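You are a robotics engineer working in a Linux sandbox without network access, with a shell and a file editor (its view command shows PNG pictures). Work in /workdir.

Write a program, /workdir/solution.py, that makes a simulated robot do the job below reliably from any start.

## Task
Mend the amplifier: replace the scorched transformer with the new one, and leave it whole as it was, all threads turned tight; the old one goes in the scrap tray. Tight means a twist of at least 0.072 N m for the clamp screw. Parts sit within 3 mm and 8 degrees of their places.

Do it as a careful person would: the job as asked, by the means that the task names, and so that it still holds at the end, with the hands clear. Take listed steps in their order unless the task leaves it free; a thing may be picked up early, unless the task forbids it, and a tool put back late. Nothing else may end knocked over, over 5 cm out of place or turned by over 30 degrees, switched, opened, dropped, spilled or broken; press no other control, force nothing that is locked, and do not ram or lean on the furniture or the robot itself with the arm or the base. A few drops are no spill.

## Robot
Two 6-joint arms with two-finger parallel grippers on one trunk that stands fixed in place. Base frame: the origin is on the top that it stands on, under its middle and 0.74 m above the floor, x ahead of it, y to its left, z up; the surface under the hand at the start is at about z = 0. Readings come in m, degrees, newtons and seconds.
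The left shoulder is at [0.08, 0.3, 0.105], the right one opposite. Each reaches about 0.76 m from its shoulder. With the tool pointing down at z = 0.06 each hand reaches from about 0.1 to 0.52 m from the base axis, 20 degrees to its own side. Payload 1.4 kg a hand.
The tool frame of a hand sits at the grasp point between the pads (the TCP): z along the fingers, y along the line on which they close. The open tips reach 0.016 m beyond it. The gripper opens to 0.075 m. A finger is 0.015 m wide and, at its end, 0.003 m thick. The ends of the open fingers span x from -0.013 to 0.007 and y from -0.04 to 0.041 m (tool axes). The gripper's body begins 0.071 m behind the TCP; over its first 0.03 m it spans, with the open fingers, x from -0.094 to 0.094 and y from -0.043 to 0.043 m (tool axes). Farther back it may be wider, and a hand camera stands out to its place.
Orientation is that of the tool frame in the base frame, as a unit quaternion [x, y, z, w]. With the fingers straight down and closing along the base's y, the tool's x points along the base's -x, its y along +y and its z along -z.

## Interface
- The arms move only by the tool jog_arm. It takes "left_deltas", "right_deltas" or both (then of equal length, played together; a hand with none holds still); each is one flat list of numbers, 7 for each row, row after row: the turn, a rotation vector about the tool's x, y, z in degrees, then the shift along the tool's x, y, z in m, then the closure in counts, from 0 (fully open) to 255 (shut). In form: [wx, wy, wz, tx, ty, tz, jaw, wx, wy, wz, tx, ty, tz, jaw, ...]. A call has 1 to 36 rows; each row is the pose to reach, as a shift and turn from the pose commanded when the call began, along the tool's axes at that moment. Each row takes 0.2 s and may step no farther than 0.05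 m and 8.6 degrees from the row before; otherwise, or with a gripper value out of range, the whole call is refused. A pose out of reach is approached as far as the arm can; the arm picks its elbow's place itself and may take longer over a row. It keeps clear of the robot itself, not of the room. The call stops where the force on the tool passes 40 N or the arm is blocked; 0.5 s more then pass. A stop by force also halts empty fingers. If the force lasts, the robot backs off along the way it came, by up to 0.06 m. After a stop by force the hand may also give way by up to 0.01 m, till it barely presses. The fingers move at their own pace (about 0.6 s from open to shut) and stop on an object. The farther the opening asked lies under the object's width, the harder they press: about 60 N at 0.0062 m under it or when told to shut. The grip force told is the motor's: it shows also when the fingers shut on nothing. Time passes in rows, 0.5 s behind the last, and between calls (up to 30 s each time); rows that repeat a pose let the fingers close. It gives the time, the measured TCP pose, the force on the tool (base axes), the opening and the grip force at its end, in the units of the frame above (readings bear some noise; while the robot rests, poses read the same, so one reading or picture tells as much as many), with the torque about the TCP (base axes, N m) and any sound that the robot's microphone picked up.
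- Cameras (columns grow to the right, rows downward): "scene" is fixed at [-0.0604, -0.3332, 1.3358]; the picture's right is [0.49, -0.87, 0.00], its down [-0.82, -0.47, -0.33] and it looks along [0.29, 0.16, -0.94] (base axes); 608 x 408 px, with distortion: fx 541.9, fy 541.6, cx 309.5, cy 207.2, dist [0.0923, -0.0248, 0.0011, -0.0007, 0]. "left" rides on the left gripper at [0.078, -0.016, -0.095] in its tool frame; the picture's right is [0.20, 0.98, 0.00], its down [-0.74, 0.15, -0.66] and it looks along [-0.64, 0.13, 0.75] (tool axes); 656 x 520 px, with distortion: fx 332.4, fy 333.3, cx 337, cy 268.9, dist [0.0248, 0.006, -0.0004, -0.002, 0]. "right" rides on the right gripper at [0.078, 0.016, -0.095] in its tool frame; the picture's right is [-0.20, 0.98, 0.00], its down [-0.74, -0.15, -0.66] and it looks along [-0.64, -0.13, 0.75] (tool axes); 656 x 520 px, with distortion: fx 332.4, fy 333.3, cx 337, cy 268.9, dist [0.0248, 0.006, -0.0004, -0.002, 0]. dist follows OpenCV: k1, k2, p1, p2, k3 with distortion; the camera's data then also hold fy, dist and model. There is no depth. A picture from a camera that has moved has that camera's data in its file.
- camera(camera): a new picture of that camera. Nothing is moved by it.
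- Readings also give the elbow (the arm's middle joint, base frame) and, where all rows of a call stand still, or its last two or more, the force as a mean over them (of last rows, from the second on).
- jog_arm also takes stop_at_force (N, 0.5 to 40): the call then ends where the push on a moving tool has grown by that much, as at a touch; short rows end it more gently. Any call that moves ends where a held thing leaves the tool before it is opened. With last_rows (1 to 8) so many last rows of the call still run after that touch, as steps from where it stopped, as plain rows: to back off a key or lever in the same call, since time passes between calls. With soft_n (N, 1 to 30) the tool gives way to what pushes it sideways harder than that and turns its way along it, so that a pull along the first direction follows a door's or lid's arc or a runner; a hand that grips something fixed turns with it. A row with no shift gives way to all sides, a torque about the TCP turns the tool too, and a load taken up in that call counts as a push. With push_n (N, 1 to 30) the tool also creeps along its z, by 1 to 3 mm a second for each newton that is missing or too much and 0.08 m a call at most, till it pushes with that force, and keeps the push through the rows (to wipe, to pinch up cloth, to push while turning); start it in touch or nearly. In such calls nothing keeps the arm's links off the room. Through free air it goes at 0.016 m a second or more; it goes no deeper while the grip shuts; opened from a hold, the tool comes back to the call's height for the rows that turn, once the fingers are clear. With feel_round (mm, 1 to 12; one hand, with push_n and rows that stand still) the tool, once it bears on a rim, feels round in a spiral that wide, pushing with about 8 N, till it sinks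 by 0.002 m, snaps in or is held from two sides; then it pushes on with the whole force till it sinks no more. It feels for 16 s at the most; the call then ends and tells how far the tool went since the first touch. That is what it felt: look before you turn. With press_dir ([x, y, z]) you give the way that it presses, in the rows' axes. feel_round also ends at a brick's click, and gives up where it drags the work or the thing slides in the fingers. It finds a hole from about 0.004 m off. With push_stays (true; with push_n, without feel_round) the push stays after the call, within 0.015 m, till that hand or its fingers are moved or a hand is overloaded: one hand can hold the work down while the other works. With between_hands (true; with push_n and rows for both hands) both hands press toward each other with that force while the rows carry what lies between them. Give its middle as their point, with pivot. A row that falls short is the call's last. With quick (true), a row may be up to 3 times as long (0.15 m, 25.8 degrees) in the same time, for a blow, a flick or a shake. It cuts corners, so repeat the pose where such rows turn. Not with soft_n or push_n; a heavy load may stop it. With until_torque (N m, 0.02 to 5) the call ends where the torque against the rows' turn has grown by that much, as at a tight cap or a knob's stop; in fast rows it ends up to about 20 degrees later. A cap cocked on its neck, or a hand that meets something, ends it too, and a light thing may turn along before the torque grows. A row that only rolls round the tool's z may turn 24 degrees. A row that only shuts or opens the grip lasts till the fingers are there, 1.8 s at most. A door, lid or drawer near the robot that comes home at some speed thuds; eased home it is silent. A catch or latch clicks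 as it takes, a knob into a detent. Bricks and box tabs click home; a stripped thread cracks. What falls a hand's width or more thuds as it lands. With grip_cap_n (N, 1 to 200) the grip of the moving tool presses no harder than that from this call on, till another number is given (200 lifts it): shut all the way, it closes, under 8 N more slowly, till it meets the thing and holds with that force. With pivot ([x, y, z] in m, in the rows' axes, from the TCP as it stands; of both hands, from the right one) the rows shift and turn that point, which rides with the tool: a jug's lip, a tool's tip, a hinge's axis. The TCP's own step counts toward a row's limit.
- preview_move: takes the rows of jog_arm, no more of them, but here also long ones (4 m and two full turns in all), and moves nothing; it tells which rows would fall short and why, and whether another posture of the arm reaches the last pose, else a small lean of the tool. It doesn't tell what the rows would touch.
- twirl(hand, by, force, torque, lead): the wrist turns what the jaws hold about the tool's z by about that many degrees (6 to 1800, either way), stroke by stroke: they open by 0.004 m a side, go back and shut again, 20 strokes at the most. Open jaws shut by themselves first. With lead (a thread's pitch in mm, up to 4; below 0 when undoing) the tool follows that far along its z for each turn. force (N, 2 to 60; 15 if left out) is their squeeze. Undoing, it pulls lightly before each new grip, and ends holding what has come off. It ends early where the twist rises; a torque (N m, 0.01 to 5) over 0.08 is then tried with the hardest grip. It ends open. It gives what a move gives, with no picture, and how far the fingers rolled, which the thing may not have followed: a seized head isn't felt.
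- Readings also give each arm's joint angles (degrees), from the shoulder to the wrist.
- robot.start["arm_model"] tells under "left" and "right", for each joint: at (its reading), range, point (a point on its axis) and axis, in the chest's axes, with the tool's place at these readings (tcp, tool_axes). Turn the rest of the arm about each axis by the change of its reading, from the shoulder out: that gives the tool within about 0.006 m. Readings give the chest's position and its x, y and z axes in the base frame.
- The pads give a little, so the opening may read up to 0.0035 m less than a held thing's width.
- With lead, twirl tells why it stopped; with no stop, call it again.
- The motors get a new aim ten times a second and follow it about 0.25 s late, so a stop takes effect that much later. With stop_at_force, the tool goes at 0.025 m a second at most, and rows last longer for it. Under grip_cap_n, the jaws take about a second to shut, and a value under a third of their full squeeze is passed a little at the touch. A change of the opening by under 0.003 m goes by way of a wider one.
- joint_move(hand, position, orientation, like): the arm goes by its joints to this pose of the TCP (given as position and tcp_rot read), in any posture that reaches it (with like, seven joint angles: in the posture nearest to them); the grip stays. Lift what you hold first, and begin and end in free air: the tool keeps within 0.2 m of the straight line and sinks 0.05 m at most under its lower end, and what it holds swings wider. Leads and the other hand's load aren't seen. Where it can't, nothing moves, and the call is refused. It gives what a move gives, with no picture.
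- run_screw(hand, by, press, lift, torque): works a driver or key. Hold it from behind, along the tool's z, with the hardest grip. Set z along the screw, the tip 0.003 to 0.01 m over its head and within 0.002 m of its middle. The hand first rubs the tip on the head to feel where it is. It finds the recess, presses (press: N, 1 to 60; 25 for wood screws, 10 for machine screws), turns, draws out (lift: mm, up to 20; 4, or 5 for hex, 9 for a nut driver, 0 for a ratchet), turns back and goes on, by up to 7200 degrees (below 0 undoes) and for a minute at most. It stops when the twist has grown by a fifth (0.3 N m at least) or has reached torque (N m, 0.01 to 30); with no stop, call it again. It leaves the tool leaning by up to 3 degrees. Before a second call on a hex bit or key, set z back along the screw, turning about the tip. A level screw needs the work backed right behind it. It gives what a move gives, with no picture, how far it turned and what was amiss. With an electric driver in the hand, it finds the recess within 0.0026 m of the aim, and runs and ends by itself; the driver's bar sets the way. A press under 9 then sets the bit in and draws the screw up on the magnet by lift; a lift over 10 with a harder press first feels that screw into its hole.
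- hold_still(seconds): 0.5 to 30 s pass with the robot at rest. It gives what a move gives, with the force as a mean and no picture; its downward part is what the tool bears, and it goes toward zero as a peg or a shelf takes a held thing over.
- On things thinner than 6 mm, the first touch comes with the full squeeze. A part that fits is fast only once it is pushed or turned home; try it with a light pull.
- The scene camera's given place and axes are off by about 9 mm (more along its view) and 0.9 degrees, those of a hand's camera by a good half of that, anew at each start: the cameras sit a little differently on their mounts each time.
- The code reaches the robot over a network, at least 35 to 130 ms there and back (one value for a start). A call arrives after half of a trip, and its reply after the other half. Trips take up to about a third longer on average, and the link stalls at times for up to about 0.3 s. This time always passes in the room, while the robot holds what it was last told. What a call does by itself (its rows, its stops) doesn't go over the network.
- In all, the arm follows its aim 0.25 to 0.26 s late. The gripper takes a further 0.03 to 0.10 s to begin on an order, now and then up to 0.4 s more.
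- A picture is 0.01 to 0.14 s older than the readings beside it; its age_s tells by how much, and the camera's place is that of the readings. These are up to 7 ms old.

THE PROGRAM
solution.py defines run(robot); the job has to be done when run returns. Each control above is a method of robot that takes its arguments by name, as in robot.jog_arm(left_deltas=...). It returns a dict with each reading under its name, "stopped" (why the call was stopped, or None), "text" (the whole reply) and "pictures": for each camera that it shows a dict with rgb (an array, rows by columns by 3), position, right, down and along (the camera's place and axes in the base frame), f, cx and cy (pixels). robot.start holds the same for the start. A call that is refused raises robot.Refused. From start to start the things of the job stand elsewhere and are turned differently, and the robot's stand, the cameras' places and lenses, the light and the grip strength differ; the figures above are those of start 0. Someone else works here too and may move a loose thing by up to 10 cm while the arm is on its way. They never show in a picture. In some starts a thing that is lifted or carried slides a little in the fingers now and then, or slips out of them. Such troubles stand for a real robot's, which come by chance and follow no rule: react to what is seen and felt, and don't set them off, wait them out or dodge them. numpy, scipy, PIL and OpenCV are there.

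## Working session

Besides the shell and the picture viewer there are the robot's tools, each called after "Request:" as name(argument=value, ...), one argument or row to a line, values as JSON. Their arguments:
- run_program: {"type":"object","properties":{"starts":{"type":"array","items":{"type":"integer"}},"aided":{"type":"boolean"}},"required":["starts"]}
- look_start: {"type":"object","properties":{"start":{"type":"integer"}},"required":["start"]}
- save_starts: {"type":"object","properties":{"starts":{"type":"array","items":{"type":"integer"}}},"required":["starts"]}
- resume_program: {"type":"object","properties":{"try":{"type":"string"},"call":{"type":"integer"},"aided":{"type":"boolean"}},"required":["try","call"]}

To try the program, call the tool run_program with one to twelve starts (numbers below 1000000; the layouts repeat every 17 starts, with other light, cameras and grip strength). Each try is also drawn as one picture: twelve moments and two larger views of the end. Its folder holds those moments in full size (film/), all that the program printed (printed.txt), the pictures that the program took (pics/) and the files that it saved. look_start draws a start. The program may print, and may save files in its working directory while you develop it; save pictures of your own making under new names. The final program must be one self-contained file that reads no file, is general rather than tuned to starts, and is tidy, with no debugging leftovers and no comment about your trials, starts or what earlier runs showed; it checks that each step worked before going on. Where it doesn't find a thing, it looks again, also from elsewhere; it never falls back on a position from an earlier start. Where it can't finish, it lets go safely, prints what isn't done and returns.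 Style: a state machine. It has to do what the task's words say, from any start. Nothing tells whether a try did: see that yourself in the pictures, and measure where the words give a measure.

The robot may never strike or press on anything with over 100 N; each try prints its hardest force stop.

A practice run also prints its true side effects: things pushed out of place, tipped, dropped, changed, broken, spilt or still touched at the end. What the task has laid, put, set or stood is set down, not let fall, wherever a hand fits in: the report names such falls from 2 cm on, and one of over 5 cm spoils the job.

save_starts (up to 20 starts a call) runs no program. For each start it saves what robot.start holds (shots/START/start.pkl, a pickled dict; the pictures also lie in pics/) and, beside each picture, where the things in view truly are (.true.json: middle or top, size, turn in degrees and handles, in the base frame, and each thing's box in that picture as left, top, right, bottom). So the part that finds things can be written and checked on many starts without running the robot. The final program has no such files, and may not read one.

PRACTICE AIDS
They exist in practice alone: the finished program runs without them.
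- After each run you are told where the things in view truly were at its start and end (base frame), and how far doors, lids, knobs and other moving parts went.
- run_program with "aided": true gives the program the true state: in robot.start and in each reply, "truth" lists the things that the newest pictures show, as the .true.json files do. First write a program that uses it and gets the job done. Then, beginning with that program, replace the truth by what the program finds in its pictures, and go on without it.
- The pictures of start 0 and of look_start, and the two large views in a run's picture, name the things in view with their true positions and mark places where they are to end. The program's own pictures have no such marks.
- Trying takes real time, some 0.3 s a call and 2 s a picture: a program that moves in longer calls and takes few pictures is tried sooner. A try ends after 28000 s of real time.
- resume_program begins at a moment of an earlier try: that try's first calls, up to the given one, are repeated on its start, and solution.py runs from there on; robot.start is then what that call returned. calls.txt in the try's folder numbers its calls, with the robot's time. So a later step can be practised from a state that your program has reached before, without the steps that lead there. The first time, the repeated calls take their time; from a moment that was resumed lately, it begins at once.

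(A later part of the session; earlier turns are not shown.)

View /workdir/start0/pics/000_scene.png

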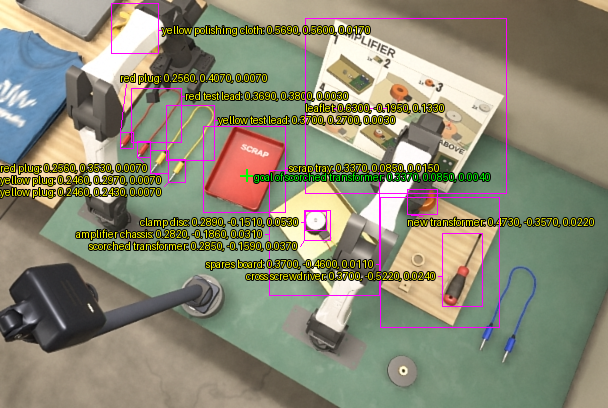

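Request:
run_program(
  starts=[32,34,25,30,36,37,38,39,40,41,42,43],
  aided=true,
)

```text
start 32: the program ran to its end; ended at 481 s after 339 calls; force stops 0; side effects: none; picture: runs/031_start32/film.png
truly, at the start (base frame, m): amplifier chassis middle [0.353, -0.117, 0.031], turned -102.0 degrees; new transformer middle [0.372, -0.327, 0.024], turned 41.0 degrees; clamp disc middle [0.353, -0.082, 0.053], turned -102.0 degrees; clamp screw middle [0.353, -0.082, 0.052], turned -102.0 degrees; scorched transformer middle [0.351, -0.091, 0.037], turned -102.0 degrees; scrap top [0.311, 0.161, 0.004], turned -66.0 degrees; yellow test lead middle [0.32, 0.32, 0.003]; spares board middle [0.322, -0.413, 0.011], turned -86.0 degrees; red test lead middle [0.319, 0.43, 0.003]; scrap tray middle [0.311, 0.161, 0.015], turned -66.0 degrees; cross screwdriver middle [0.326, -0.475, 0.024], turned 4.0 degrees; leaflet middle [0.591, -0.18, 0.133], turned -90.0 degrees; yellow plug middle [0.196, 0.293, 0.007], turned -90.0 degrees; yellow plug middle [0.196, 0.347, 0.007], turned -90.0 degrees; blue test lead middle [0.319, -0.61, 0.003]; yellow polishing cloth middle [0.519, 0.61, 0.017], its own corners [[0.501, 0.616, 0.001], [0.475, 0.54, 0.001], [0.579, 0.601, 0.001], [0.61, 0.663, 0.001]], 22% lying open
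truly, at the end (base frame, m): amplifier chassis middle [0.353, -0.117, 0.031], turned -102.0 degrees; new transformer middle [0.351, -0.091, 0.037], turned -102.0 degrees; clamp disc middle [0.353, -0.081, 0.053], turned -102.0 degrees; clamp screw middle [0.353, -0.081, 0.052], turned -9.0 degrees; scorched transformer middle [0.301, 0.152, 0.019], turned -106.0 degrees; scrap top [0.311, 0.161, 0.004], turned -66.0 degrees; red test lead middle [0.319, 0.43, 0.003]; yellow test lead middle [0.32, 0.32, 0.003]; spares board middle [0.322, -0.413, 0.011], turned -86.0 degrees; red plug middle [0.206, 0.403, 0.007], turned -90.0 degrees; yellow plug middle [0.196, 0.347, 0.007], turned -90.0 degrees; cross screwdriver middle [0.326, -0.475, 0.024], turned 4.0 degrees; yellow plug middle [0.196, 0.293, 0.007], turned -90.0 degrees; yellow polishing cloth middle [0.519, 0.61, 0.017], its own corners [[0.501, 0.616, 0.001], [0.475, 0.54, 0.001], [0.579, 0.601, 0.001], [0.61, 0.663, 0.001]], 22% lying open; scrap tray middle [0.311, 0.161, 0.015], turned -66.0 degrees; leaflet middle [0.591, -0.18, 0.133], turned -90.0 degrees
The amplifier is mended.

start 34: the program ran to its end; ended at 491 s after 348 calls; force stops 0; side effects: none; picture: runs/031_start34/film.png
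truly, at the start (base frame, m): amplifier chassis middle [0.282, -0.186, 0.031], turned -115.0 degrees; new transformer middle [0.473, -0.357, 0.022], turned 156.0 degrees; clamp disc middle [0.289, -0.151, 0.053], turned -115.0 degrees; scorched transformer middle [0.285, -0.159, 0.037], turned -115.0 degrees; yellow test lead middle [0.37, 0.27, 0.003]; red test lead middle [0.369, 0.38, 0.003]; yellow plug middle [0.246, 0.297, 0.007], turned -90.0 degrees; red plug middle [0.256, 0.353, 0.007], turned -90.0 degrees; yellow plug middle [0.246, 0.243, 0.007], turned -90.0 degrees; spares board middle [0.37, -0.46, 0.011], turned -90.0 degrees; red plug middle [0.256, 0.407, 0.007], turned -90.0 degrees; leaflet middle [0.63, -0.195, 0.133], turned -90.0 degrees; cross screwdriver middle [0.37, -0.522, 0.024], turned 0.0 degrees; scrap tray middle [0.337, 0.085, 0.015], turned -82.0 degrees; yellow polishing cloth middle [0.569, 0.56, 0.017], its own corners [[0.551, 0.566, 0.001], [0.525, 0.49, 0.001], [0.629, 0.551, 0.001], [0.66, 0.613, 0.001]], 22% lying open; drive drum middle [0.08, -0.495, 0.013], turned -86.0 degrees
truly, at the end (base frame, m): amplifier chassis middle [0.282, -0.186, 0.031], turned -115.0 degrees; new transformer middle [0.285, -0.159, 0.037], turned -115.0 degrees; clamp disc middle [0.289, -0.151, 0.053], turned -115.0 degrees; clamp screw middle [0.289, -0.151, 0.052], turned -43.0 degrees; red test lead middle [0.369, 0.38, 0.003]; red plug middle [0.256, 0.407, 0.007], turned -90.0 degrees; red plug middle [0.256, 0.353, 0.007], turned -90.0 degrees; yellow plug middle [0.246, 0.297, 0.007], turned -90.0 degrees; yellow test lead middle [0.37, 0.27, 0.003]; spares board middle [0.37, -0.46, 0.011], turned -90.0 degrees; yellow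 plug middle [0.246, 0.243, 0.007], turned -90.0 degrees; cross screwdriver middle [0.37, -0.522, 0.024], turned 0.0 degrees; yellow polishing cloth middle [0.569, 0.56, 0.017], its own corners [[0.551, 0.566, 0.001], [0.525, 0.49, 0.001], [0.629, 0.551, 0.001], [0.66, 0.613, 0.001]], 22% lying open; drive drum middle [0.08, -0.495, 0.013], turned -86.0 degrees; leaflet middle [0.63, -0.195, 0.133], turned -90.0 degrees; folded blue t-shirt middle [0.239, 0.738, 0.029], turned -89.0 degrees
While trying to put the clamp disc back: the load has slipped out of the fingers.
The amplifier is mended.

start 25: the program ran to its end; ended at 447 s after 302 calls; force stops 0; side effects: none; picture: runs/031_start25/film.png
truly, at the start (base frame, m): amplifier chassis middle [0.283, -0.192, 0.031], turned -74.0 degrees; new transformer middle [0.466, -0.236, 0.015], turned 68.0 degrees; clamp disc middle [0.266, -0.16, 0.053], turned -74.0 degrees; scorched transformer middle [0.269, -0.17, 0.037], turned -74.0 degrees; yellow test lead middle [0.37, 0.27, 0.003]; red test lead middle [0.369, 0.38, 0.003]; yellow plug middle [0.246, 0.297, 0.007], turned -90.0 degrees; red plug middle [0.256, 0.353, 0.007], turned -90.0 degrees; yellow plug middle [0.246, 0.243, 0.007], turned -90.0 degrees; spares board middle [0.373, -0.46, 0.011], turned -88.0 degrees; red plug middle [0.256, 0.407, 0.007], turned -90.0 degrees; scrap tray middle [0.35, 0.09, 0.015], turned -107.0 degrees; cross screwdriver middle [0.375, -0.522, 0.024], turned 2.0 degrees; leaflet middle [0.637, -0.193, 0.133], turned -91.0 degrees; yellow polishing cloth middle [0.569, 0.56, 0.017], its own corners [[0.551, 0.566, 0.001], [0.525, 0.49, 0.001], [0.629, 0.551, 0.001], [0.66, 0.613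, 0.001]], 22% lying open; blue test lead middle [0.369, -0.66, 0.003]
truly, at the end (base frame, m): amplifier chassis middle [0.283, -0.192, 0.031], turned -74.0 degrees; new transformer middle [0.269, -0.17, 0.037], turned -74.0 degrees; clamp disc middle [0.266, -0.16, 0.053], turned -59.0 degrees; scorched transformer middle [0.332, 0.104, 0.019], turned -111.0 degrees; red test lead middle [0.369, 0.38, 0.003]; red plug middle [0.256, 0.407, 0.007], turned -90.0 degrees; red plug middle [0.256, 0.353, 0.007], turned -90.0 degrees; yellow plug middle [0.246, 0.297, 0.007], turned -90.0 degrees; yellow test lead middle [0.37, 0.27, 0.003]; spares board middle [0.373, -0.46, 0.011], turned -88.0 degrees; yellow plug middle [0.246, 0.243, 0.007], turned -90.0 degrees; cross screwdriver middle [0.375, -0.522, 0.024], turned 2.0 degrees; yellow polishing cloth middle [0.569, 0.56, 0.017], its own corners [[0.551, 0.566, 0.001], [0.525, 0.49, 0.001], [0.629, 0.551, 0.001], [0.66, 0.613, 0.001]], 22% lying open; leaflet middle [0.637, -0.193, 0.133], turned -91.0 degrees; drive drum middle [0.08, -0.495, 0.013], turned -86.0 degrees; scrap tray middle [0.35, 0.09, 0.015], turned -107.0 degrees
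The amplifier is mended.

start 30: the program ran to its end; ended at 472 s after 330 calls; force stops 0; side effects: none; picture: runs/031_start30/film.png
truly, at the start (base frame, m): amplifier chassis middle [0.417, -0.204, 0.031], turned -91.0 degrees; new transformer middle [0.264, -0.288, 0.015], turned 146.0 degrees; clamp disc middle [0.41, -0.169, 0.053], turned -91.0 degrees; clamp screw middle [0.41, -0.169, 0.052], turned -91.0 degrees; scorched transformer middle [0.41, -0.178, 0.037], turned -91.0 degrees; scrap top [0.373, 0.118, 0.004], turned -72.0 degrees; yellow test lead middle [0.37, 0.27, 0.003]; red test lead middle [0.369, 0.38, 0.003]; scrap tray middle [0.373, 0.118, 0.015], turned -72.0 degrees; spares board middle [0.34, -0.48, 0.011], turned -93.0 degrees; leaflet middle [0.625, -0.188, 0.133], turned -89.0 degrees; cross screwdriver middle [0.337, -0.542, 0.024], turned -3.0 degrees; yellow polishing cloth middle [0.569, 0.56, 0.017], its own corners [[0.551, 0.566, 0.001], [0.525, 0.49, 0.001], [0.629, 0.551, 0.001], [0.66, 0.613, 0.001]], 22% lying open; blue test lead middle [0.369, -0.66, 0.003]; blue plug middle [0.246, -0.633, 0.007], turned -90.0 degrees; drive drum middle [0.08, -0.495, 0.013], turned -86.0 degrees
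truly, at the end (base frame, m): amplifier chassis middle [0.418, -0.204, 0.031], turned -91.0 degrees; new transformer middle [0.41, -0.178, 0.037], turned -91.0 degrees; clamp disc middle [0.411, -0.169, 0.053], turned -93.0 degrees; clamp screw middle [0.41, -0.169, 0.052], turned 26.0 degrees; scorched transformer middle [0.34, 0.1, 0.019], turned -112.0 degrees; scrap top [0.373, 0.118, 0.004], turned -72.0 degrees; red test lead middle [0.369, 0.38, 0.003]; yellow test lead middle [0.37, 0.27, 0.003]; spares board middle [0.34, -0.48, 0.011], turned -93.0 degrees; cross screwdriver middle [0.337, -0.542, 0.024], turned -3.0 degrees; yellow polishing cloth middle [0.569, 0.56, 0.017], its own corners [[0.551, 0.566, 0.001], [0.525, 0.49, 0.001], [0.629, 0.551, 0.001], [0.66, 0.613, 0.001]], 22% lying open; drive drum middle [0.08, -0.495, 0.013], turned -86.0 degrees; leaflet middle [0.625, -0.188, 0.133], turned -89.0 degrees; scrap tray middle [0.373, 0.118, 0.015], turned -72.0 degrees; blue plug middle [0.246, -0.633, 0.007], turned -90.0 degrees; blue test lead middle [0.369, -0.66, 0.003]
The amplifier is mended.

start 36: the program ran to its end; ended at 453 s after 313 calls; force stops 0; side effects: none; picture: runs/031_start36/film.png
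truly, at the start (base frame, m): amplifier chassis middle [0.286, -0.178, 0.031], turned -110.0 degrees; new transformer middle [0.383, -0.405, 0.024], turned 23.0 degrees; clamp disc middle [0.291, -0.143, 0.053], turned -110.0 degrees; scorched transformer middle [0.288, -0.152, 0.037], turned -110.0 degrees; scrap top [0.369, 0.107, 0.004], turned -116.0 degrees; yellow test lead middle [0.37, 0.27, 0.003]; red test lead middle [0.369, 0.38, 0.003]; yellow plug middle [0.246, 0.297, 0.007], turned -90.0 degrees; spares board middle [0.344, -0.461, 0.011], turned -85.0 degrees; scrap tray middle [0.369, 0.107, 0.015], turned -116.0 degrees; leaflet middle [0.623, -0.167, 0.133], turned -92.0 degrees; cross screwdriver middle [0.35, -0.523, 0.024], turned 5.0 degrees; yellow polishing cloth middle [0.569, 0.56, 0.017], its own corners [[0.551, 0.566, 0.001], [0.525, 0.49, 0.001], [0.629, 0.551, 0.001], [0.66, 0.613, 0.001]], 22% lying open; blue test lead middle [0.369, -0.66, 0.003]; drive drum middle [0.08, -0.495, 0.013], turned -86.0 degrees
truly, at the end (base frame, m): amplifier chassis middle [0.287, -0.178, 0.031], turned -110.0 degrees; new transformer middle [0.288, -0.152, 0.037], turned -110.0 degrees; clamp disc middle [0.291, -0.143, 0.053], turned -110.0 degrees; clamp screw middle [0.291, -0.143, 0.052], turned -26.0 degrees; scorched transformer middle [0.351, 0.122, 0.019], turned -113.0 degrees; red test lead middle [0.369, 0.38, 0.003]; yellow plug middle [0.246, 0.297, 0.007], turned -90.0 degrees; yellow test lead middle [0.37, 0.27, 0.003]; spares board middle [0.344, -0.461, 0.011], turned -85.0 degrees; cross screwdriver middle [0.35, -0.523, 0.024], turned 5.0 degrees; yellow polishing cloth middle [0.569, 0.56, 0.017], its own corners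 [[0.551, 0.566, 0.001], [0.525, 0.49, 0.001], [0.629, 0.551, 0.001], [0.66, 0.613, 0.001]], 22% lying open; drive drum middle [0.08, -0.495, 0.013], turned -86.0 degrees; scrap tray middle [0.369, 0.107, 0.015], turned -116.0 degrees; leaflet middle [0.623, -0.167, 0.133], turned -92.0 degrees; blue test lead middle [0.369, -0.66, 0.003]
The amplifier is mended.

start 37: the program ran to its end; ended at 466 s after 325 calls; force stops 0; side effects: none; picture: runs/031_start37/film.png
truly, at the start (base frame, m): amplifier chassis middle [0.358, -0.105, 0.031], turned -92.0 degrees; new transformer middle [0.37, -0.339, 0.02], turned 38.0 degrees; clamp disc middle [0.351, -0.07, 0.053], turned -92.0 degrees; clamp screw middle [0.351, -0.07, 0.052], turned -92.0 degrees; scorched transformer middle [0.351, -0.08, 0.037], turned -92.0 degrees; scrap top [0.277, 0.143, 0.004], turned -88.0 degrees; yellow test lead middle [0.32, 0.32, 0.003]; red test lead middle [0.319, 0.43, 0.003]; spares board middle [0.295, -0.45, 0.011], turned -92.0 degrees; yellow plug middle [0.196, 0.293, 0.007], turned -90.0 degrees; scrap tray middle [0.277, 0.143, 0.015], turned -88.0 degrees; cross screwdriver middle [0.293, -0.512, 0.024], turned -2.0 degrees; leaflet middle [0.579, -0.099, 0.133], turned -94.0 degrees; blue test lead middle [0.319, -0.61, 0.003]; yellow polishing cloth middle [0.519, 0.61, 0.017], its own corners [[0.501, 0.616, 0.001], [0.475, 0.54, 0.001], [0.579, 0.601, 0.001], [0.61, 0.663, 0.001]], 22% lying open; drive drum middle [0.03, -0.445, 0.013], turned -86.0 degrees
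truly, at the end (base frame, m): amplifier chassis middle [0.358, -0.105, 0.031], turned -92.0 degrees; new transformer middle [0.352, -0.079, 0.037], turned -92.0 degrees; clamp disc middle [0.352, -0.07, 0.053], turned -96.0 degrees; clamp screw middle [0.351, -0.07, 0.052], turned -4.0 degrees; scorched transformer middle [0.313, 0.135, 0.019], turned -102.0 degrees; scrap top [0.277, 0.143, 0.004], turned -88.0 degrees; red test lead middle [0.319, 0.43, 0.003]; yellow test lead middle [0.32, 0.32, 0.003]; spares board middle [0.295, -0.45, 0.011], turned -92.0 degrees; yellow plug middle [0.196, 0.293, 0.007], turned -90.0 degrees; cross screwdriver middle [0.293, -0.512, 0.024], turned -2.0 degrees; yellow polishing cloth middle [0.519, 0.61, 0.017], its own corners [[0.501, 0.616, 0.001], [0.475, 0.54, 0.001], [0.579, 0.601, 0.001], [0.61, 0.663, 0.001]], 22% lying open; scrap tray middle [0.277, 0.143, 0.015], turned -88.0 degrees; leaflet middle [0.579, -0.099, 0.133], turned -94.0 degrees; drive drum middle [0.03, -0.445, 0.013], turned -86.0 degrees; blue test lead middle [0.319, -0.61, 0.003]
The amplifier is mended.

start 38: the program ran to its end; ended at 477 s after 316 calls; force stops 0; side effects: none; picture: runs/031_start38/film.png
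truly, at the start (base frame, m): amplifier chassis middle [0.268, -0.073, 0.031], turned -43.0 degrees; new transformer middle [0.412, -0.305, 0.024], turned 11.0 degrees; clamp disc middle [0.237, -0.055, 0.053], turned -43.0 degrees; scorched transformer middle [0.244, -0.061, 0.037], turned -43.0 degrees; scrap top [0.365, 0.206, 0.004], turned -99.0 degrees; spares board middle [0.371, -0.352, 0.011], turned -95.0 degrees; yellow test lead middle [0.37, 0.37, 0.003]; scrap tray middle [0.365, 0.206, 0.015], turned -99.0 degrees; cross screwdriver middle [0.366, -0.414, 0.024], turned -5.0 degrees; yellow plug middle [0.246, 0.343, 0.007], turned -90.0 degrees; yellow plug middle [0.246, 0.397, 0.007], turned -90.0 degrees; red test lead middle [0.369, 0.48, 0.003]; red plug middle [0.256, 0.453, 0.007], turned -90.0 degrees; red plug middle [0.256, 0.507, 0.007], turned -90.0 degrees; blue test lead middle [0.369, -0.56, 0.003]; leaflet middle [0.638, -0.076, 0.133], turned -88.0 degrees
truly, at the end (base frame, m): amplifier chassis middle [0.268, -0.073, 0.031], turned -43.0 degrees; new transformer middle [0.245, -0.061, 0.037], turned -43.0 degrees; clamp disc middle [0.238, -0.054, 0.053], turned -45.0 degrees; scorched transformer middle [0.334, 0.178, 0.019], turned -109.0 degrees; scrap top [0.365, 0.206, 0.004], turned -99.0 degrees; yellow test lead middle [0.37, 0.37, 0.003]; red test lead middle [0.369, 0.48, 0.003]; yellow plug middle [0.246, 0.397, 0.007], turned -90.0 degrees; spares board middle [0.371, -0.352, 0.011], turned -95.0 degrees; red plug middle [0.256, 0.453, 0.007], turned -90.0 degrees; cross screwdriver middle [0.366, -0.414, 0.024], turned -5.0 degrees; yellow plug middle [0.246, 0.343, 0.007], turned -90.0 degrees; red plug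 middle [0.256, 0.507, 0.007], turned -90.0 degrees; scrap tray middle [0.365, 0.206, 0.015], turned -99.0 degrees; blue plug middle [0.246, -0.533, 0.007], turned -90.0 degrees; drive drum middle [0.08, -0.395, 0.013], turned -86.0 degrees
While trying to lay the scorched transformer in the scrap tray: a pose is out of the arm's reach.
The amplifier is mended.

start 39: the program ran to its end; ended at 488 s after 309 calls; force stops 0; side effects: none; picture: runs/031_start39/film.png
truly, at the start (base frame, m): amplifier chassis middle [0.25, -0.175, 0.031], turned -91.0 degrees; new transformer middle [0.394, -0.34, 0.024], turned 91.0 degrees; clamp disc middle [0.243, -0.14, 0.053], turned -91.0 degrees; scorched transformer middle [0.242, -0.149, 0.037], turned -91.0 degrees; scrap top [0.381, 0.079, 0.004], turned -69.0 degrees; yellow test lead middle [0.37, 0.27, 0.003]; red test lead middle [0.369, 0.38, 0.003]; yellow plug middle [0.246, 0.297, 0.007], turned -90.0 degrees; spares board middle [0.368, -0.442, 0.011], turned -87.0 degrees; red plug middle [0.256, 0.353, 0.007], turned -90.0 degrees; cross screwdriver middle [0.372, -0.504, 0.024], turned 3.0 degrees; leaflet middle [0.63, -0.195, 0.133], turned -90.0 degrees; scrap tray middle [0.381, 0.079, 0.015], turned -69.0 degrees; yellow polishing cloth middle [0.569, 0.56, 0.017], its own corners [[0.551, 0.566, 0.001], [0.525, 0.49, 0.001], [0.629, 0.551, 0.001], [0.66, 0.613, 0.001]], 22% lying open; blue test lead middle [0.369, -0.66, 0.003]; drive drum middle [0.08, -0.495, 0.013], turned -86.0 degrees
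truly, at the end (base frame, m): amplifier chassis middle [0.25, -0.175, 0.031], turned -91.0 degrees; new transformer middle [0.243, -0.149, 0.037], turned -92.0 degrees; clamp disc middle [0.243, -0.14, 0.053], turned -92.0 degrees; scorched transformer middle [0.357, 0.064, 0.019], turned -115.0 degrees; scrap top [0.381, 0.079, 0.004], turned -69.0 degrees; red test lead middle [0.369, 0.38, 0.003]; red plug middle [0.256, 0.353, 0.007], turned -90.0 degrees; spares board middle [0.368, -0.442, 0.011], turned -87.0 degrees; yellow plug middle [0.246, 0.297, 0.007], turned -90.0 degrees; yellow test lead middle [0.37, 0.27, 0.003]; cross screwdriver middle [0.372, -0.504, 0.024], turned 3.0 degrees; yellow polishing cloth middle [0.569, 0.56, 0.017], its own corners [[0.551, 0.566, 0.001], [0.525, 0.49, 0.001], [0.629, 0.551, 0.001], [0.66, 0.613, 0.001]], 22% lying open; drive drum middle [0.08, -0.495, 0.013], turned -86.0 degrees; leaflet middle [0.63, -0.195, 0.133], turned -90.0 degrees; scrap tray middle [0.381, 0.079, 0.015], turned -69.0 degrees; blue test lead middle [0.369, -0.66, 0.003]
The amplifier is mended.

start 40: the program ran to its end; ended at 496 s after 313 calls; force stops 0; side effects: none; picture: runs/031_start40/film.png
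truly, at the start (base frame, m): amplifier chassis middle [0.296, -0.241, 0.031], turned -81.0 degrees; new transformer middle [0.331, -0.515, 0.024], turned -41.0 degrees; clamp disc middle [0.283, -0.208, 0.053], turned -81.0 degrees; scorched transformer middle [0.284, -0.217, 0.037], turned -81.0 degrees; scrap top [0.284, 0.028, 0.004], turned -85.0 degrees; leaflet middle [0.53, -0.245, 0.133], turned -90.0 degrees; red test lead middle [0.269, 0.33, 0.003]; yellow test lead middle [0.27, 0.22, 0.003]; yellow polishing cloth middle [0.469, 0.51, 0.017], its own corners [[0.451, 0.516, 0.001], [0.425, 0.44, 0.001], [0.529, 0.501, 0.001], [0.56, 0.563, 0.001]], 22% lying open; red plug middle [0.156, 0.303, 0.007], turned -90.0 degrees; yellow plug middle [0.146, 0.247, 0.007], turned -90.0 degrees; spares board middle [0.274, -0.529, 0.011], turned -93.0 degrees; yellow plug middle [0.146, 0.193, 0.007], turned -90.0 degrees; scrap tray middle [0.284, 0.028, 0.015], turned -85.0 degrees; cross screwdriver middle [0.271, -0.591, 0.024], turned -3.0 degrees; blue test lead middle [0.269, -0.71, 0.003]
truly, at the end (base frame, m): amplifier chassis middle [0.296, -0.241, 0.031], turned -81.0 degrees; new transformer middle [0.285, -0.217, 0.037], turned -82.0 degrees; clamp disc middle [0.283, -0.208, 0.053], turned -81.0 degrees; clamp screw middle [0.283, -0.208, 0.052], turned 16.0 degrees; scorched transformer middle [0.319, 0.024, 0.019], turned -108.0 degrees; scrap top [0.284, 0.028, 0.004], turned -85.0 degrees; red test lead middle [0.269, 0.33, 0.003]; yellow polishing cloth middle [0.469, 0.51, 0.017], its own corners [[0.451, 0.516, 0.001], [0.425, 0.44, 0.001], [0.529, 0.501, 0.001], [0.56, 0.563, 0.001]], 22% lying open; leaflet middle [0.53, -0.245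, 0.133], turned -90.0 degrees; yellow test lead middle [0.27, 0.22, 0.003]; red plug middle [0.156, 0.303, 0.007], turned -90.0 degrees; spares board middle [0.274, -0.529, 0.011], turned -93.0 degrees; yellow plug middle [0.146, 0.247, 0.007], turned -90.0 degrees; yellow plug middle [0.146, 0.193, 0.007], turned -90.0 degrees; cross screwdriver middle [0.271, -0.591, 0.024], turned -3.0 degrees; scrap tray middle [0.284, 0.028, 0.015], turned -85.0 degrees
The amplifier is mended.

start 41: the program ran to its end; ended at 459 s after 315 calls; force stops 0; side effects: none; picture: runs/031_start41/film.png
truly, at the start (base frame, m): amplifier chassis middle [0.252, -0.139, 0.031], turned -107.0 degrees; new transformer middle [0.293, -0.393, 0.024], turned -172.0 degrees; clamp disc middle [0.255, -0.103, 0.053], turned -107.0 degrees; clamp screw middle [0.255, -0.103, 0.052], turned -107.0 degrees; scorched transformer middle [0.252, -0.112, 0.037], turned -107.0 degrees; scrap top [0.303, 0.143, 0.004], turned -67.0 degrees; yellow test lead middle [0.32, 0.32, 0.003]; red test lead middle [0.319, 0.43, 0.003]; spares board middle [0.297, -0.413, 0.011], turned -87.0 degrees; scrap tray middle [0.303, 0.143, 0.015], turned -67.0 degrees; yellow plug middle [0.196, 0.293, 0.007], turned -90.0 degrees; yellow plug middle [0.196, 0.347, 0.007], turned -90.0 degrees; cross screwdriver middle [0.3, -0.475, 0.024], turned 3.0 degrees; red plug middle [0.206, 0.403, 0.007], turned -90.0 degrees; leaflet middle [0.575, -0.098, 0.133], turned -93.0 degrees; red plug middle [0.206, 0.457, 0.007], turned -90.0 degrees
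truly, at the end (base frame, m): amplifier chassis middle [0.252, -0.139, 0.031], turned -107.0 degrees; new transformer middle [0.252, -0.112, 0.037], turned -107.0 degrees; clamp disc middle [0.255, -0.104, 0.053], turned -109.0 degrees; clamp screw middle [0.255, -0.103, 0.052], turned -22.0 degrees; scorched transformer middle [0.326, 0.15, 0.019], turned -107.0 degrees; scrap top [0.303, 0.143, 0.004], turned -67.0 degrees; red test lead middle [0.319, 0.43, 0.003]; yellow test lead middle [0.32, 0.32, 0.003]; spares board middle [0.297, -0.413, 0.011], turned -87.0 degrees; red plug middle [0.206, 0.403, 0.007], turned -90.0 degrees; red plug middle [0.206, 0.457, 0.007], turned -90.0 degrees; yellow plug middle [0.196, 0.347, 0.007], turned -90.0 degrees; cross screwdriver middle [0.3, -0.475, 0.024], turned 3.0 degrees; yellow plug middle [0.196, 0.293, 0.007], turned -90.0 degrees; yellow polishing cloth middle [0.519, 0.61, 0.017], its own corners [[0.501, 0.616, 0.001], [0.475, 0.54, 0.001], [0.579, 0.601, 0.001], [0.61, 0.663, 0.001]], 22% lying open; scrap tray middle [0.303, 0.143, 0.015], turned -67.0 degrees
The amplifier is mended.

start 42: the program ran to its end; ended at 468 s after 334 calls; force stops 0; side effects: none; picture: runs/031_start42/film.png
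truly, at the start (base frame, m): amplifier chassis middle [0.283, -0.192, 0.031], turned -74.0 degrees; new transformer middle [0.466, -0.236, 0.015], turned 68.0 degrees; clamp disc middle [0.266, -0.16, 0.053], turned -74.0 degrees; scorched transformer middle [0.269, -0.17, 0.037], turned -74.0 degrees; yellow test lead middle [0.37, 0.27, 0.003]; red test lead middle [0.369, 0.38, 0.003]; yellow plug middle [0.246, 0.297, 0.007], turned -90.0 degrees; red plug middle [0.256, 0.353, 0.007], turned -90.0 degrees; yellow plug middle [0.246, 0.243, 0.007], turned -90.0 degrees; spares board middle [0.373, -0.46, 0.011], turned -88.0 degrees; scrap tray middle [0.35, 0.09, 0.015], turned -107.0 degrees; cross screwdriver middle [0.375, -0.522, 0.024], turned 2.0 degrees; leaflet middle [0.637, -0.193, 0.133], turned -91.0 degrees; yellow polishing cloth middle [0.569, 0.56, 0.017], its own corners [[0.551, 0.566, 0.001], [0.525, 0.49, 0.001], [0.629, 0.551, 0.001], [0.66, 0.613, 0.001]], 22% lying open; blue test lead middle [0.369, -0.66, 0.003]; drive drum middle [0.08, -0.495, 0.013], turned -86.0 degrees
truly, at the end (base frame, m): amplifier chassis middle [0.283, -0.192, 0.031], turned -74.0 degrees; new transformer middle [0.269, -0.17, 0.037], turned -74.0 degrees; clamp disc middle [0.266, -0.161, 0.053], turned -74.0 degrees; scorched transformer middle [0.329, 0.108, 0.019], turned -109.0 degrees; scrap top [0.35, 0.09, 0.004], turned -107.0 degrees; red test lead middle [0.369, 0.38, 0.003]; red plug middle [0.256, 0.353, 0.007], turned -90.0 degrees; yellow plug middle [0.246, 0.297, 0.007], turned -90.0 degrees; yellow test lead middle [0.37, 0.27, 0.003]; spares board middle [0.373, -0.46, 0.011], turned -88.0 degrees; cross screwdriver middle [0.375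, -0.522, 0.024], turned 2.0 degrees; yellow polishing cloth middle [0.569, 0.56, 0.017], its own corners [[0.551, 0.566, 0.001], [0.525, 0.49, 0.001], [0.629, 0.551, 0.001], [0.66, 0.613, 0.001]], 22% lying open; leaflet middle [0.637, -0.193, 0.133], turned -91.0 degrees; drive drum middle [0.08, -0.495, 0.013], turned -86.0 degrees; scrap tray middle [0.35, 0.09, 0.015], turned -107.0 degrees; blue plug middle [0.246, -0.633, 0.007], turned -90.0 degrees
While trying to plug the new transformer in: the load has slipped out of the fingers.
The amplifier is mended.

start 43: the program ran to its end; ended at 472 s after 335 calls; force stops 0; side effects: none; picture: runs/031_start43/film.png
truly, at the start (base frame, m): amplifier chassis middle [0.377, -0.118, 0.031], turned -89.0 degrees; new transformer middle [0.216, -0.119, 0.015], turned 8.0 degrees; clamp disc middle [0.368, -0.083, 0.053], turned -89.0 degrees; scorched transformer middle [0.369, -0.093, 0.037], turned -89.0 degrees; scrap top [0.299, 0.14, 0.004], turned -71.0 degrees; yellow test lead middle [0.32, 0.32, 0.003]; spares board middle [0.301, -0.398, 0.011], turned -99.0 degrees; red test lead middle [0.319, 0.43, 0.003]; scrap tray middle [0.299, 0.14, 0.015], turned -71.0 degrees; cross screwdriver middle [0.291, -0.459, 0.024], turned -9.0 degrees; yellow plug middle [0.196, 0.293, 0.007], turned -90.0 degrees; leaflet middle [0.589, -0.164, 0.133], turned -89.0 degrees; yellow plug middle [0.196, 0.347, 0.007], turned -90.0 degrees; red plug middle [0.206, 0.403, 0.007], turned -90.0 degrees; red plug middle [0.206, 0.457, 0.007], turned -90.0 degrees; blue test lead middle [0.319, -0.61, 0.003]
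truly, at the end (base frame, m): amplifier chassis middle [0.377, -0.118, 0.031], turned -89.0 degrees; new transformer middle [0.369, -0.092, 0.037], turned -90.0 degrees; clamp disc middle [0.369, -0.083, 0.053], turned -90.0 degrees; scorched transformer middle [0.261, 0.133, 0.019], turned -104.0 degrees; scrap top [0.299, 0.14, 0.004], turned -71.0 degrees; red test lead middle [0.319, 0.43, 0.003]; spares board middle [0.301, -0.398, 0.011], turned -99.0 degrees; yellow test lead middle [0.32, 0.32, 0.003]; red plug middle [0.206, 0.403, 0.007], turned -90.0 degrees; red plug middle [0.206, 0.457, 0.007], turned -90.0 degrees; cross screwdriver middle [0.291, -0.459, 0.024], turned -9.0 degrees; yellow plug middle [0.196, 0.347, 0.007], turned -90.0 degrees; yellow plug middle [0.196, 0.293, 0.007], turned -90.0 degrees; yellow polishing cloth middle [0.519, 0.61, 0.017], its own corners [[0.501, 0.616, 0.001], [0.475, 0.54, 0.001], [0.579, 0.601, 0.001], [0.61, 0.663, 0.001]], 22% lying open; scrap tray middle [0.299, 0.14, 0.015], turned -71.0 degrees; leaflet middle [0.589, -0.164, 0.133], turned -89.0 degrees
The amplifier is mended.
```

```bash
cd /workdir; mkdir -p bak/v031 && cp core.py shapes.py things.py arm.py job.py bak/v031/; for d in runs/031_*; do echo $d $(grep "STROKE -" $d/log.txt | awk '{printf substr($3,1,1)}') $(grep -c TROUBLE $d/log.txt); grep TROUBLE $d/log.txt; done; ./sec 031_start38 SCRAP_OLD LIFT_NEW 230
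```

```text
runs/031_start25 FFFFFFFTTF 0
runs/031_start30 FFFFFFFFFFTTF 0
runs/031_start32 FFFFFFFFFFTTF 0
runs/031_start34 FFFFFFFFFFTTF 1
!! TROUBLE the load has slipped out of the fingers ['seat_disc:988', 'insert:1202', 'travel:1145', 'move:755', 'play_rows:743']
runs/031_start36 FFFFFFFFFFTTF 0
runs/031_start37 FFFFFFFFFFTTF 0
runs/031_start38 FFFFFFFFFFTTF 1
!! TROUBLE a pose is out of the arm's reach ['scrap_old:957', 'set_down:1185', 'settle:1151', '<lambda>:1185', 'hand_for:1136', 'within_reach:730']
runs/031_start39 FFFFFFFFFFTTF 0
runs/031_start40 FFFFFFFFFFTTF 0
runs/031_start41 FFFFFFFFFFTTF 0
runs/031_start42 FFFFFFFFFFTTF 1
!! TROUBLE the load has slipped out of the fingers ['seat_new:974', 'insert:1202', 'travel:1145', 'move:755', 'play_rows:743']
runs/031_start43 FFFFFFFFFFTTF 0
== SCRAP_OLD call 142 19:46:50
spot [0. -36. 8.5 9. 8.3] 1
 143 t209 rows 3 F [-0.8 0 -4.9] Tz -0.01 w 57.3 38.8 
 144 t216 rows 29 F [-2. -4. -4.4] Tz 0.05 w 57.3 38.0 
 L145 tip [-117.9 264.7 93.6] sco 67/101 [1.4 3.1 -9.8 -13.9 -34.3 148.8] | amp - | scr 69/69 [-1.6 -1.6 2.2 0.7 0.3 0.1] HELD in [11.1 -0.5 31.3] at [-116.3 263.9 75.7 16. 105.6] TRUE [334. 204. 86.] 16 -90.0
!! TROUBLE a pose is out of the arm's reach ['scrap_old:957', 'set_down:1185', 'settle:1151', '<lambda>:1185', 'hand_for:1136', 'within_reach:730']
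== SCRAP_OLD call 145 19:47:45
spot [24. -24. 8.5 9. 146.5] 1
 146 t229 rows 1 F [-4.8 -6.3 -4.7] Tz 0.01 w 57.3 38.2 
 147 t231 rows 5 F [0.8 1.6 -3.5] Tz 0.03 w 57.3 38.2 
 L148 tip [-96.4 253. 111.2] sco 69/99 [0. 0.1 -0.1 -0.6 -0.7 3.7] | amp - | scr 80/80 [-1.4 -1.4 1.5 0.1 -0.4 0.2] HELD in [11. -0.5 31.4] at [-95.6 251.3 93.3 14.2 94.2] TRUE [337. 182. 104.] 14 -105.0
 149 t234 rows 8 s15 F [-1.6 -4. -4.4] Tz 0.05 w 57.3 38.5 
 L150 tip [-95.2 252.1 62.4] sco 67/99 [0. 0.1 0 0 -0.1 0.8] | amp - | scr 93/93 [-0.7 0.7 0.1 0.1 0.2 0.1] HELD in [11. -0.5 31.5] at [-94.3 249.1 44.6 9.9 91.4] TRUE [336. 180. 56.] 10 -109.0
 151 t236 rows 7 s15 F [4.5 7.6 3.2] Tz 0.04 w 57.3 38.4 
 L152 tip [-95.5 250.1 26.8] sco 67/99 [-0.4 -0.5 -0.1 -0.6 1.2 -2.3] | amp - HELD in [11.6 -0.4 31.3] at [-94.6 246.3 8.9 8.2 88.5] TRUE [335. 179. 22.] 8 -110.0
 153 t237 rows 1 F [1.4 2.1 0.] Tz 0.04 w 69.4 0.0 
 154 t239 rows 6 F [-3.8 -7.1 -1.6] Tz -0.03 w 69.4 0.1 
 L155 tip [-97. 253.7 68.9] amp - | sco 77/106 [-2.3 -2.7 -4.6 4.2 10.7 -153.6] TRUE [334. 178. 19.] 0 -109.0
```

```bash
cd /workdir && ./sec 031_start34 SEAT_DISC TIGHTEN 230; echo; ./sec 031_start42 SEAT_NEW RETAKE_DISC 230
```

```text
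== SEAT_DISC call 211 19:51:03
 212 t293 rows 5 F [-1.4 -1.2 0.6] Tz 0.01 w 0.0 0.1 stopped in row 4 (right hand): the held thing left the tool; the comma
 213 t294 rows 1 F [0.3 0.2 0.1] Tz 0.0 w 75.0 0.2 
!! TROUBLE the load has slipped out of the fingers ['seat_disc:988', 'insert:1202', 'travel:1145', 'move:755', 'play_rows:743']
 214 t295 rows 3 F [-3.5 -2.7 -1.9] Tz -0.01 w 75.0 0.0 
 215 t297 rows 6 F [1.8 1.9 1.5] Tz 0.02 w 75.0 0.0 
 L216 tip [-13.8 -57.2 133.8] amp 149/176 [1.2 2.5 0.7 0.5 -0.1 -0.1] | cla 64/64 [-2.2 3.6 -27.2 0.2 0.7 0.] TRUE [278. -73. 29.] 0 -115.0
== SEAT_DISC call 216 19:51:11
== RETAKE_DISC call 216 19:51:11
grasp (135, 0)
 217 t299 rows 6 F [-2.8 -2.1 -0.9] Tz 0.05 w 75.0 0.0 
 218 t300 rows 1 F [-1.5 -0.9 -0.3] Tz -0.01 w 62.9 0.0 
 L219 tip [-66.8 -45.1 85.3] amp 110/116 [-0.1 0.4 0.1 0.3 0 0.] | cla 63/64 [0.7 0.2 -2.1 0.5 -0.7 -0.] TRUE [278. -73. 29.] 0 -115.0
 220 t302 rows 5 s15 F [-1.3 0.5 0.5] Tz 0.01 w 62.9 0.0 
 L221 tip [-66.8 -42.3 55.3] amp 95/102 [0 0.3 0.3 0.2 -0.1 -0.] | cla 58/64 [0.6 0.1 -1.1 0.3 -0.7 0.] TRUE [278. -73. 29.] 0 -115.0
 222 t304 rows 5 s15 F [1. -0.4 0.3] Tz -0.03 w 62.9 0.1 
 L223 tip [-65.1 -43.1 29.7] amp 55/61 [-0.5 -0.1 0.1 0.4 0 0.] | cla 49/64 [0.3 0.1 -0.6 -0.3 -0.7 0.] TRUE [278. -73. 29.] 0 -115.0
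 224 t306 rows 1 {'grip_cap_n': 50} F [0.7 -0.2 0.2] Tz -0.01 w 46.8 47.1 
 L225 tip [-65.3 -43.4 29.] cla 47/64 [1.1 -1.2 -0.1 0.1 -0.8 0.] | amp 53/57 [0.1 -0.2 0 0.4 -0.1 0.1] HELD in [-0.5 -0.3 11.1] at [-65.5 -42.7 35.2 0.8 -0.1] TRUE [279. -74. 29.] 0 -115.0
 226 t307 rows 5 F [-0.1 0.4 -2.] Tz 0.03 w 46.8 47.3 
== SEAT_DISC call 226 19:51:30
 227 t309 rows 5 F [-0.4 0.2 -1.6] Tz -0.03 w 46.8 47.2 
 228 t311 rows 6 F [2. 1.2 -0.1] Tz -0.03 w 46.8 47.8 
 L229 tip [-1.2 -0.8 75.5] cla 56/64 [-0.2 -0.1 0.3 0.7 0.4 0.] | amp 200/219 [0.1 0.3 -0.2 0.2 0 0.1] HELD in [-0.3 -0.4 10.7] at [-1.3 -0.2 82.1 0.7 0.1] TRUE [289. -150. 76.] 1 -115.0
 230 t312 rows 3 s15 F [0.7 -0.2 0.7] Tz -0.01 w 46.8 48.2 
 L231 tip [-0.4 -0.3 62.5] cla 57/64 [-0.1 -0.1 0.2 0.2 0.1 0.] | amp 183/199 [0 -0.1 0.2 0.1 -0.1 -0.1] HELD in [-0.2 -0.4 10.5] at [-0.3 0.2 69.2 0.5 0.] TRUE [289. -151. 63.] 0 -115.0
 232 t315 rows 10 s15 F [-1.6 -2.3 0.2] Tz -0.02 w 46.8 47.8 stopped in row 10 (right hand): the force on the tool changed by as mu
 L233 tip [1.1 -1.1 58.6] cla 57/64 [-0.1 0 0.1 0.1 0.1 0.] | amp 179/197 [-0.2 0.1 -0.3 -0.1 -0.1 0.] HELD in [-0.2 -0.4 10.4] at [1.2 -0.8 65.4 0.3 0.1] TRUE [288. -152. 59.] 0 -115.0
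 234 t316 rows 2 s15 F [-2. -1.3 -1.3] Tz -0.01 w 46.8 47.6 
 L235 tip [-0.3 0.5 61.7] cla 57/64 [0.1 0 -0.2 -0.1 0 -0.] | amp 187/201 [-0.1 0 -0.1 0.1 0 0.] HELD in [-0.3 -0.4 10.6] at [-0.4 1. 68.3 0.2 -0.3] TRUE [290. -151. 62.] 1 -115.0
 236 t317 rows 2 s15 F [-0.3 -0.2 -2.9] Tz 0.01 w 46.8 47.7 
 L237 tip [-0.1 -0.1 62.9] cla 57/64 [0 0 0 0.1 -0.2 0.] | amp 187/203 [0.4 -0.3 0.3 0 -0.1 -0.1] HELD in [-0.3 -0.4 10.6] at [-0.1 0.3 69.5 0.1 0.3] TRUE [289. -151. 63.] 1 -115.0
 238 t324 rows 28 s15 F [0.6 0.3 -0.5] Tz 0.03 w 46.8 47.4 
 L239 tip [0.4 -0.7 54.7] cla 57/64 [-0.1 0 0.1 -0.1 0.1 -0.] | amp 175/190 [-0.4 0.1 0.1 0 0. 0.] HELD in [-0.2 -0.4 10.5] at [0.4 -0.2 61.4 0.1 -0.1] TRUE [289. -151. 55.] 1 -115.0
 240 t325 rows 4 s15 F [2.8 0.2 6.7] Tz -0.01 w 46.8 47.9 
 241 t326 rows 1 F [1.3 -0.9 4.4] Tz 0.02 w 58.6 0.0 
 242 t328 rows 3 F [-0.3 -0.4 -1.6] Tz 0.01 w 58.9 0.1 
 L243 tip [1.5 -1.1 78.7] amp 223/247 [0.2 0.7 0 0.1 0 0.] | cla 64/64 [0.1 0.7 -2.4 0.1 0.1 0.] TRUE [289. -151. 53.] 0 -115.0

== SEAT_NEW call 163 19:48:03
 164 t237 rows 5 F [-0.2 0.5 -0.2] Tz 0.03 w 13.0 0.1 stopped in row 5 (right hand): the held thing left the tool; the comma
 165 t238 rows 1 F [-1.2 -0.6 -0.6] Tz -0.02 w 75.0 0.1 
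!! TROUBLE the load has slipped out of the fingers ['seat_new:974', 'insert:1202', 'travel:1145', 'move:755', 'play_rows:743']
 166 t242 rows 18 F [-2.6 -0.7 -1.6] Tz 0.0 w 75.0 0.1 
 L167 tip [127.6 114.1 132.5] amp 140/142 [1.2 -0.6 -1.2 0 -0.1 0.1] | new - | SEARCH new 124/132 [449. -249.2 0.2 2.3 68.4] TRUE [465. -237. 15.] 0 68.0
== SEAT_NEW call 167 19:48:16
== LIFT_NEW call 167 19:48:16
 168 t244 rows 3 F [-3. 0.1 -1.9] Tz -0.01 w 75.0 0.1 
 L169 tip [128.2 113.5 133.5] amp 138/146 [0. -0.4 -0.4 0 -0.1 0.] | new 127/132 [-0.1 -0.1 0.1 -0.4 -0.1 -0.3] TRUE [465. -237. 15.] 0 68.0
grasp (-165, 0)
grasp (-165, 0)
 170 t249 rows 17 F [1.7 0.2 -0.1] Tz 0.0 w 75.0 0.0 
 171 t250 rows 1 F [0.6 0.2 -0.] Tz 0.02 w 75.0 0.1 
 L172 tip [136.2 163. 84.6] amp 186/253 [-1.4 -2.1 -0.5 -0.8 0.5 0.1] | new 106/130 [-0.9 -1.3 -1.2 -2.7 -1.9 -1.6] TRUE [465. -237. 15.] 0 68.0
 173 t253 rows 7 s15 F [1.3 0.2 0.3] Tz -0.03 w 75.0 0.0 
 L174 tip [137.1 163. 39.2] amp - | new 114/129 [-0.8 0.8 0.1 0.3 0.1 1.7] TRUE [465. -237. 15.] 0 68.0
 175 t255 rows 6 s15 F [1.2 -0.1 3.9] Tz 0.01 w 74.9 0.2 
 L176 tip [137.7 163.7 7.8] amp - | new 109/124 [-0.2 -0.4 -0.2 0.9 -0.2 -0.6] TRUE [465. -237. 15.] 0 68.0
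 177 t256 rows 2 s15 F [5. 0.3 9.6] Tz 0.1 w 74.7 0.0 
 L178 tip [137.1 164.3 8.] amp - | new 105/123 [-0.4 0.1 -0.6 -0.6 0.1 0.1] TRUE [465. -237. 15.] 0 68.0
 179 t258 rows 2 s15 F [4.5 0.4 13.7] Tz 0.17 w 74.6 0.1 
 L180 tip [137. 163.9 7.4] amp - | new 106/123 [-0.4 0 -0.5 0.1 0.4 -0.] TRUE [465. -237. 15.] 0 68.0
 181 t260 rows 1 {'grip_cap_n': 40} F [-0.1 -0.1 3.4] Tz 0.02 w 57.5 34.2 
 L182 tip [136. 160.4 2.3] new 89/129 [2.4 -0.7 5.6 -4.1 -0.2 -0.] | amp - HELD in [-0.8 -0.8 21.] at [136.5 159.3 -1.4 5.3 141.6] TRUE [464. -237. 15.] 0 68.0
 183 t262 rows 8 F [0.1 0.3 -4.6] Tz 0.01 w 57.5 34.0 
== SEAT_NEW call 183 19:48:58
 184 t264 rows 5 F [-1.1 0.8 -4.9] Tz 0.03 w 57.5 34.0 
 185 t271 rows 34 F [0.7 0.7 -2.8] Tz -0.05 w 57.5 34.1 
 L186 tip [-0.4 1.7 91.4] new 111/129 [-0.4 0.3 -5.8 -0.7 -0.1 0.2] | amp 148/156 [-0.7 0.7 0.8 0.5 0.5 -0.] HELD in [-1.6 -0.6 26.8] at [-1.6 2. 81.8 0.1 -0.1] TRUE [270. -167. 96.] 1 -74.0
 187 t273 rows 6 s15 F [-0.5 -0.1 -2.3] Tz 0.01 w 57.5 34.3 
 L188 tip [1. -1.5 60.] new 105/129 [0.2 -0.1 0 -0.1 -0.6 -0.1] | amp 130/141 [0 -0.1 0.3 0.5 0.2 -0.1] HELD in [-1.4 -0.8 26.8] at [0. -1. 50.3 0.7 -0.] TRUE [268. -170. 65.] 1 -74.0
 189 t274 rows 2 s15 F [-0.4 0.1 -2.5] Tz 0.01 w 57.5 34.2 
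 L190 tip [0.6 -0.3 59.3] new 100/129 [0.1 -0.1 0.1 0 -0.2 -0.] | amp 130/141 [-0.3 0.1 0.3 0.1 0.3 0.1] HELD in [-1.3 -0.9 26.7] at [-0.2 0.3 49.8 1. -0.] TRUE [269. -169. 64.] 1 -74.0
 191 t277 rows 10 s15 F [-0.9 0.3 -1.7] Tz 0.03 w 57.5 34.6 
 L192 tip [1.6 -0.2 50.8] new 106/129 [-0.2 0.1 -0.1 0 0.4 -0.] | amp 125/135 [-0.1 0.3 0 0.2 0.3 0.1] HELD in [-1.4 -0.7 26.8] at [0.5 0.1 41.2 0.9 0.3] TRUE [269. -170. 56.] 1 -73.0
 193 t278 rows 2 s15 F [3.3 2.4 -2.2] Tz -0.03 w 57.5 34.5 
 L194 tip [1.1 0 42.] new 106/129 [-0.1 -0.2 0.2 -0.3 0.2 0.2] | amp 117/128 [0 0.3 0.4 0.4 0.2 -0.] HELD in [-1.3 -0.6 26.6] at [0.2 0.3 32.6 0.3 -0.] TRUE [269. -170. 47.] 1 -74.0
 195 t281 rows 10 s15 F [0.6 -0.5 -2.2] Tz 0.02 w 57.5 34.8 
 L196 tip [0.9 0 34.7] new 99/129 [0.1 -0.1 0.1 -0.2 -0.2 0.1] | amp 112/124 [-0.6 0.5 0.2 0.2 0.2 0.2] HELD in [-1.1 -0.6 26.5] at [0.2 0.3 25.4 0.4 0.] TRUE [269. -170. 40.] 0 -74.0
 197 t283 rows 5 s15 F [1.8 3.3 6.2] Tz -0.08 w 57.5 34.8 
 198 t284 rows 1 F [1.5 2. 1.1] Tz -0.01 w 69.5 0.1 
 199 t285 rows 4 F [-0.5 -0.2 -2.4] Tz 0.01 w 69.5 0.1 
 L200 tip [3.4 -1. 68.1] amp 130/139 [-0.8 0.8 0.2 0.3 0.2 0.1] | new 115/129 [-0.3 0.6 -3.4 1.3 0.2 0.] TRUE [269. -170. 37.] 0 -74.0
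```

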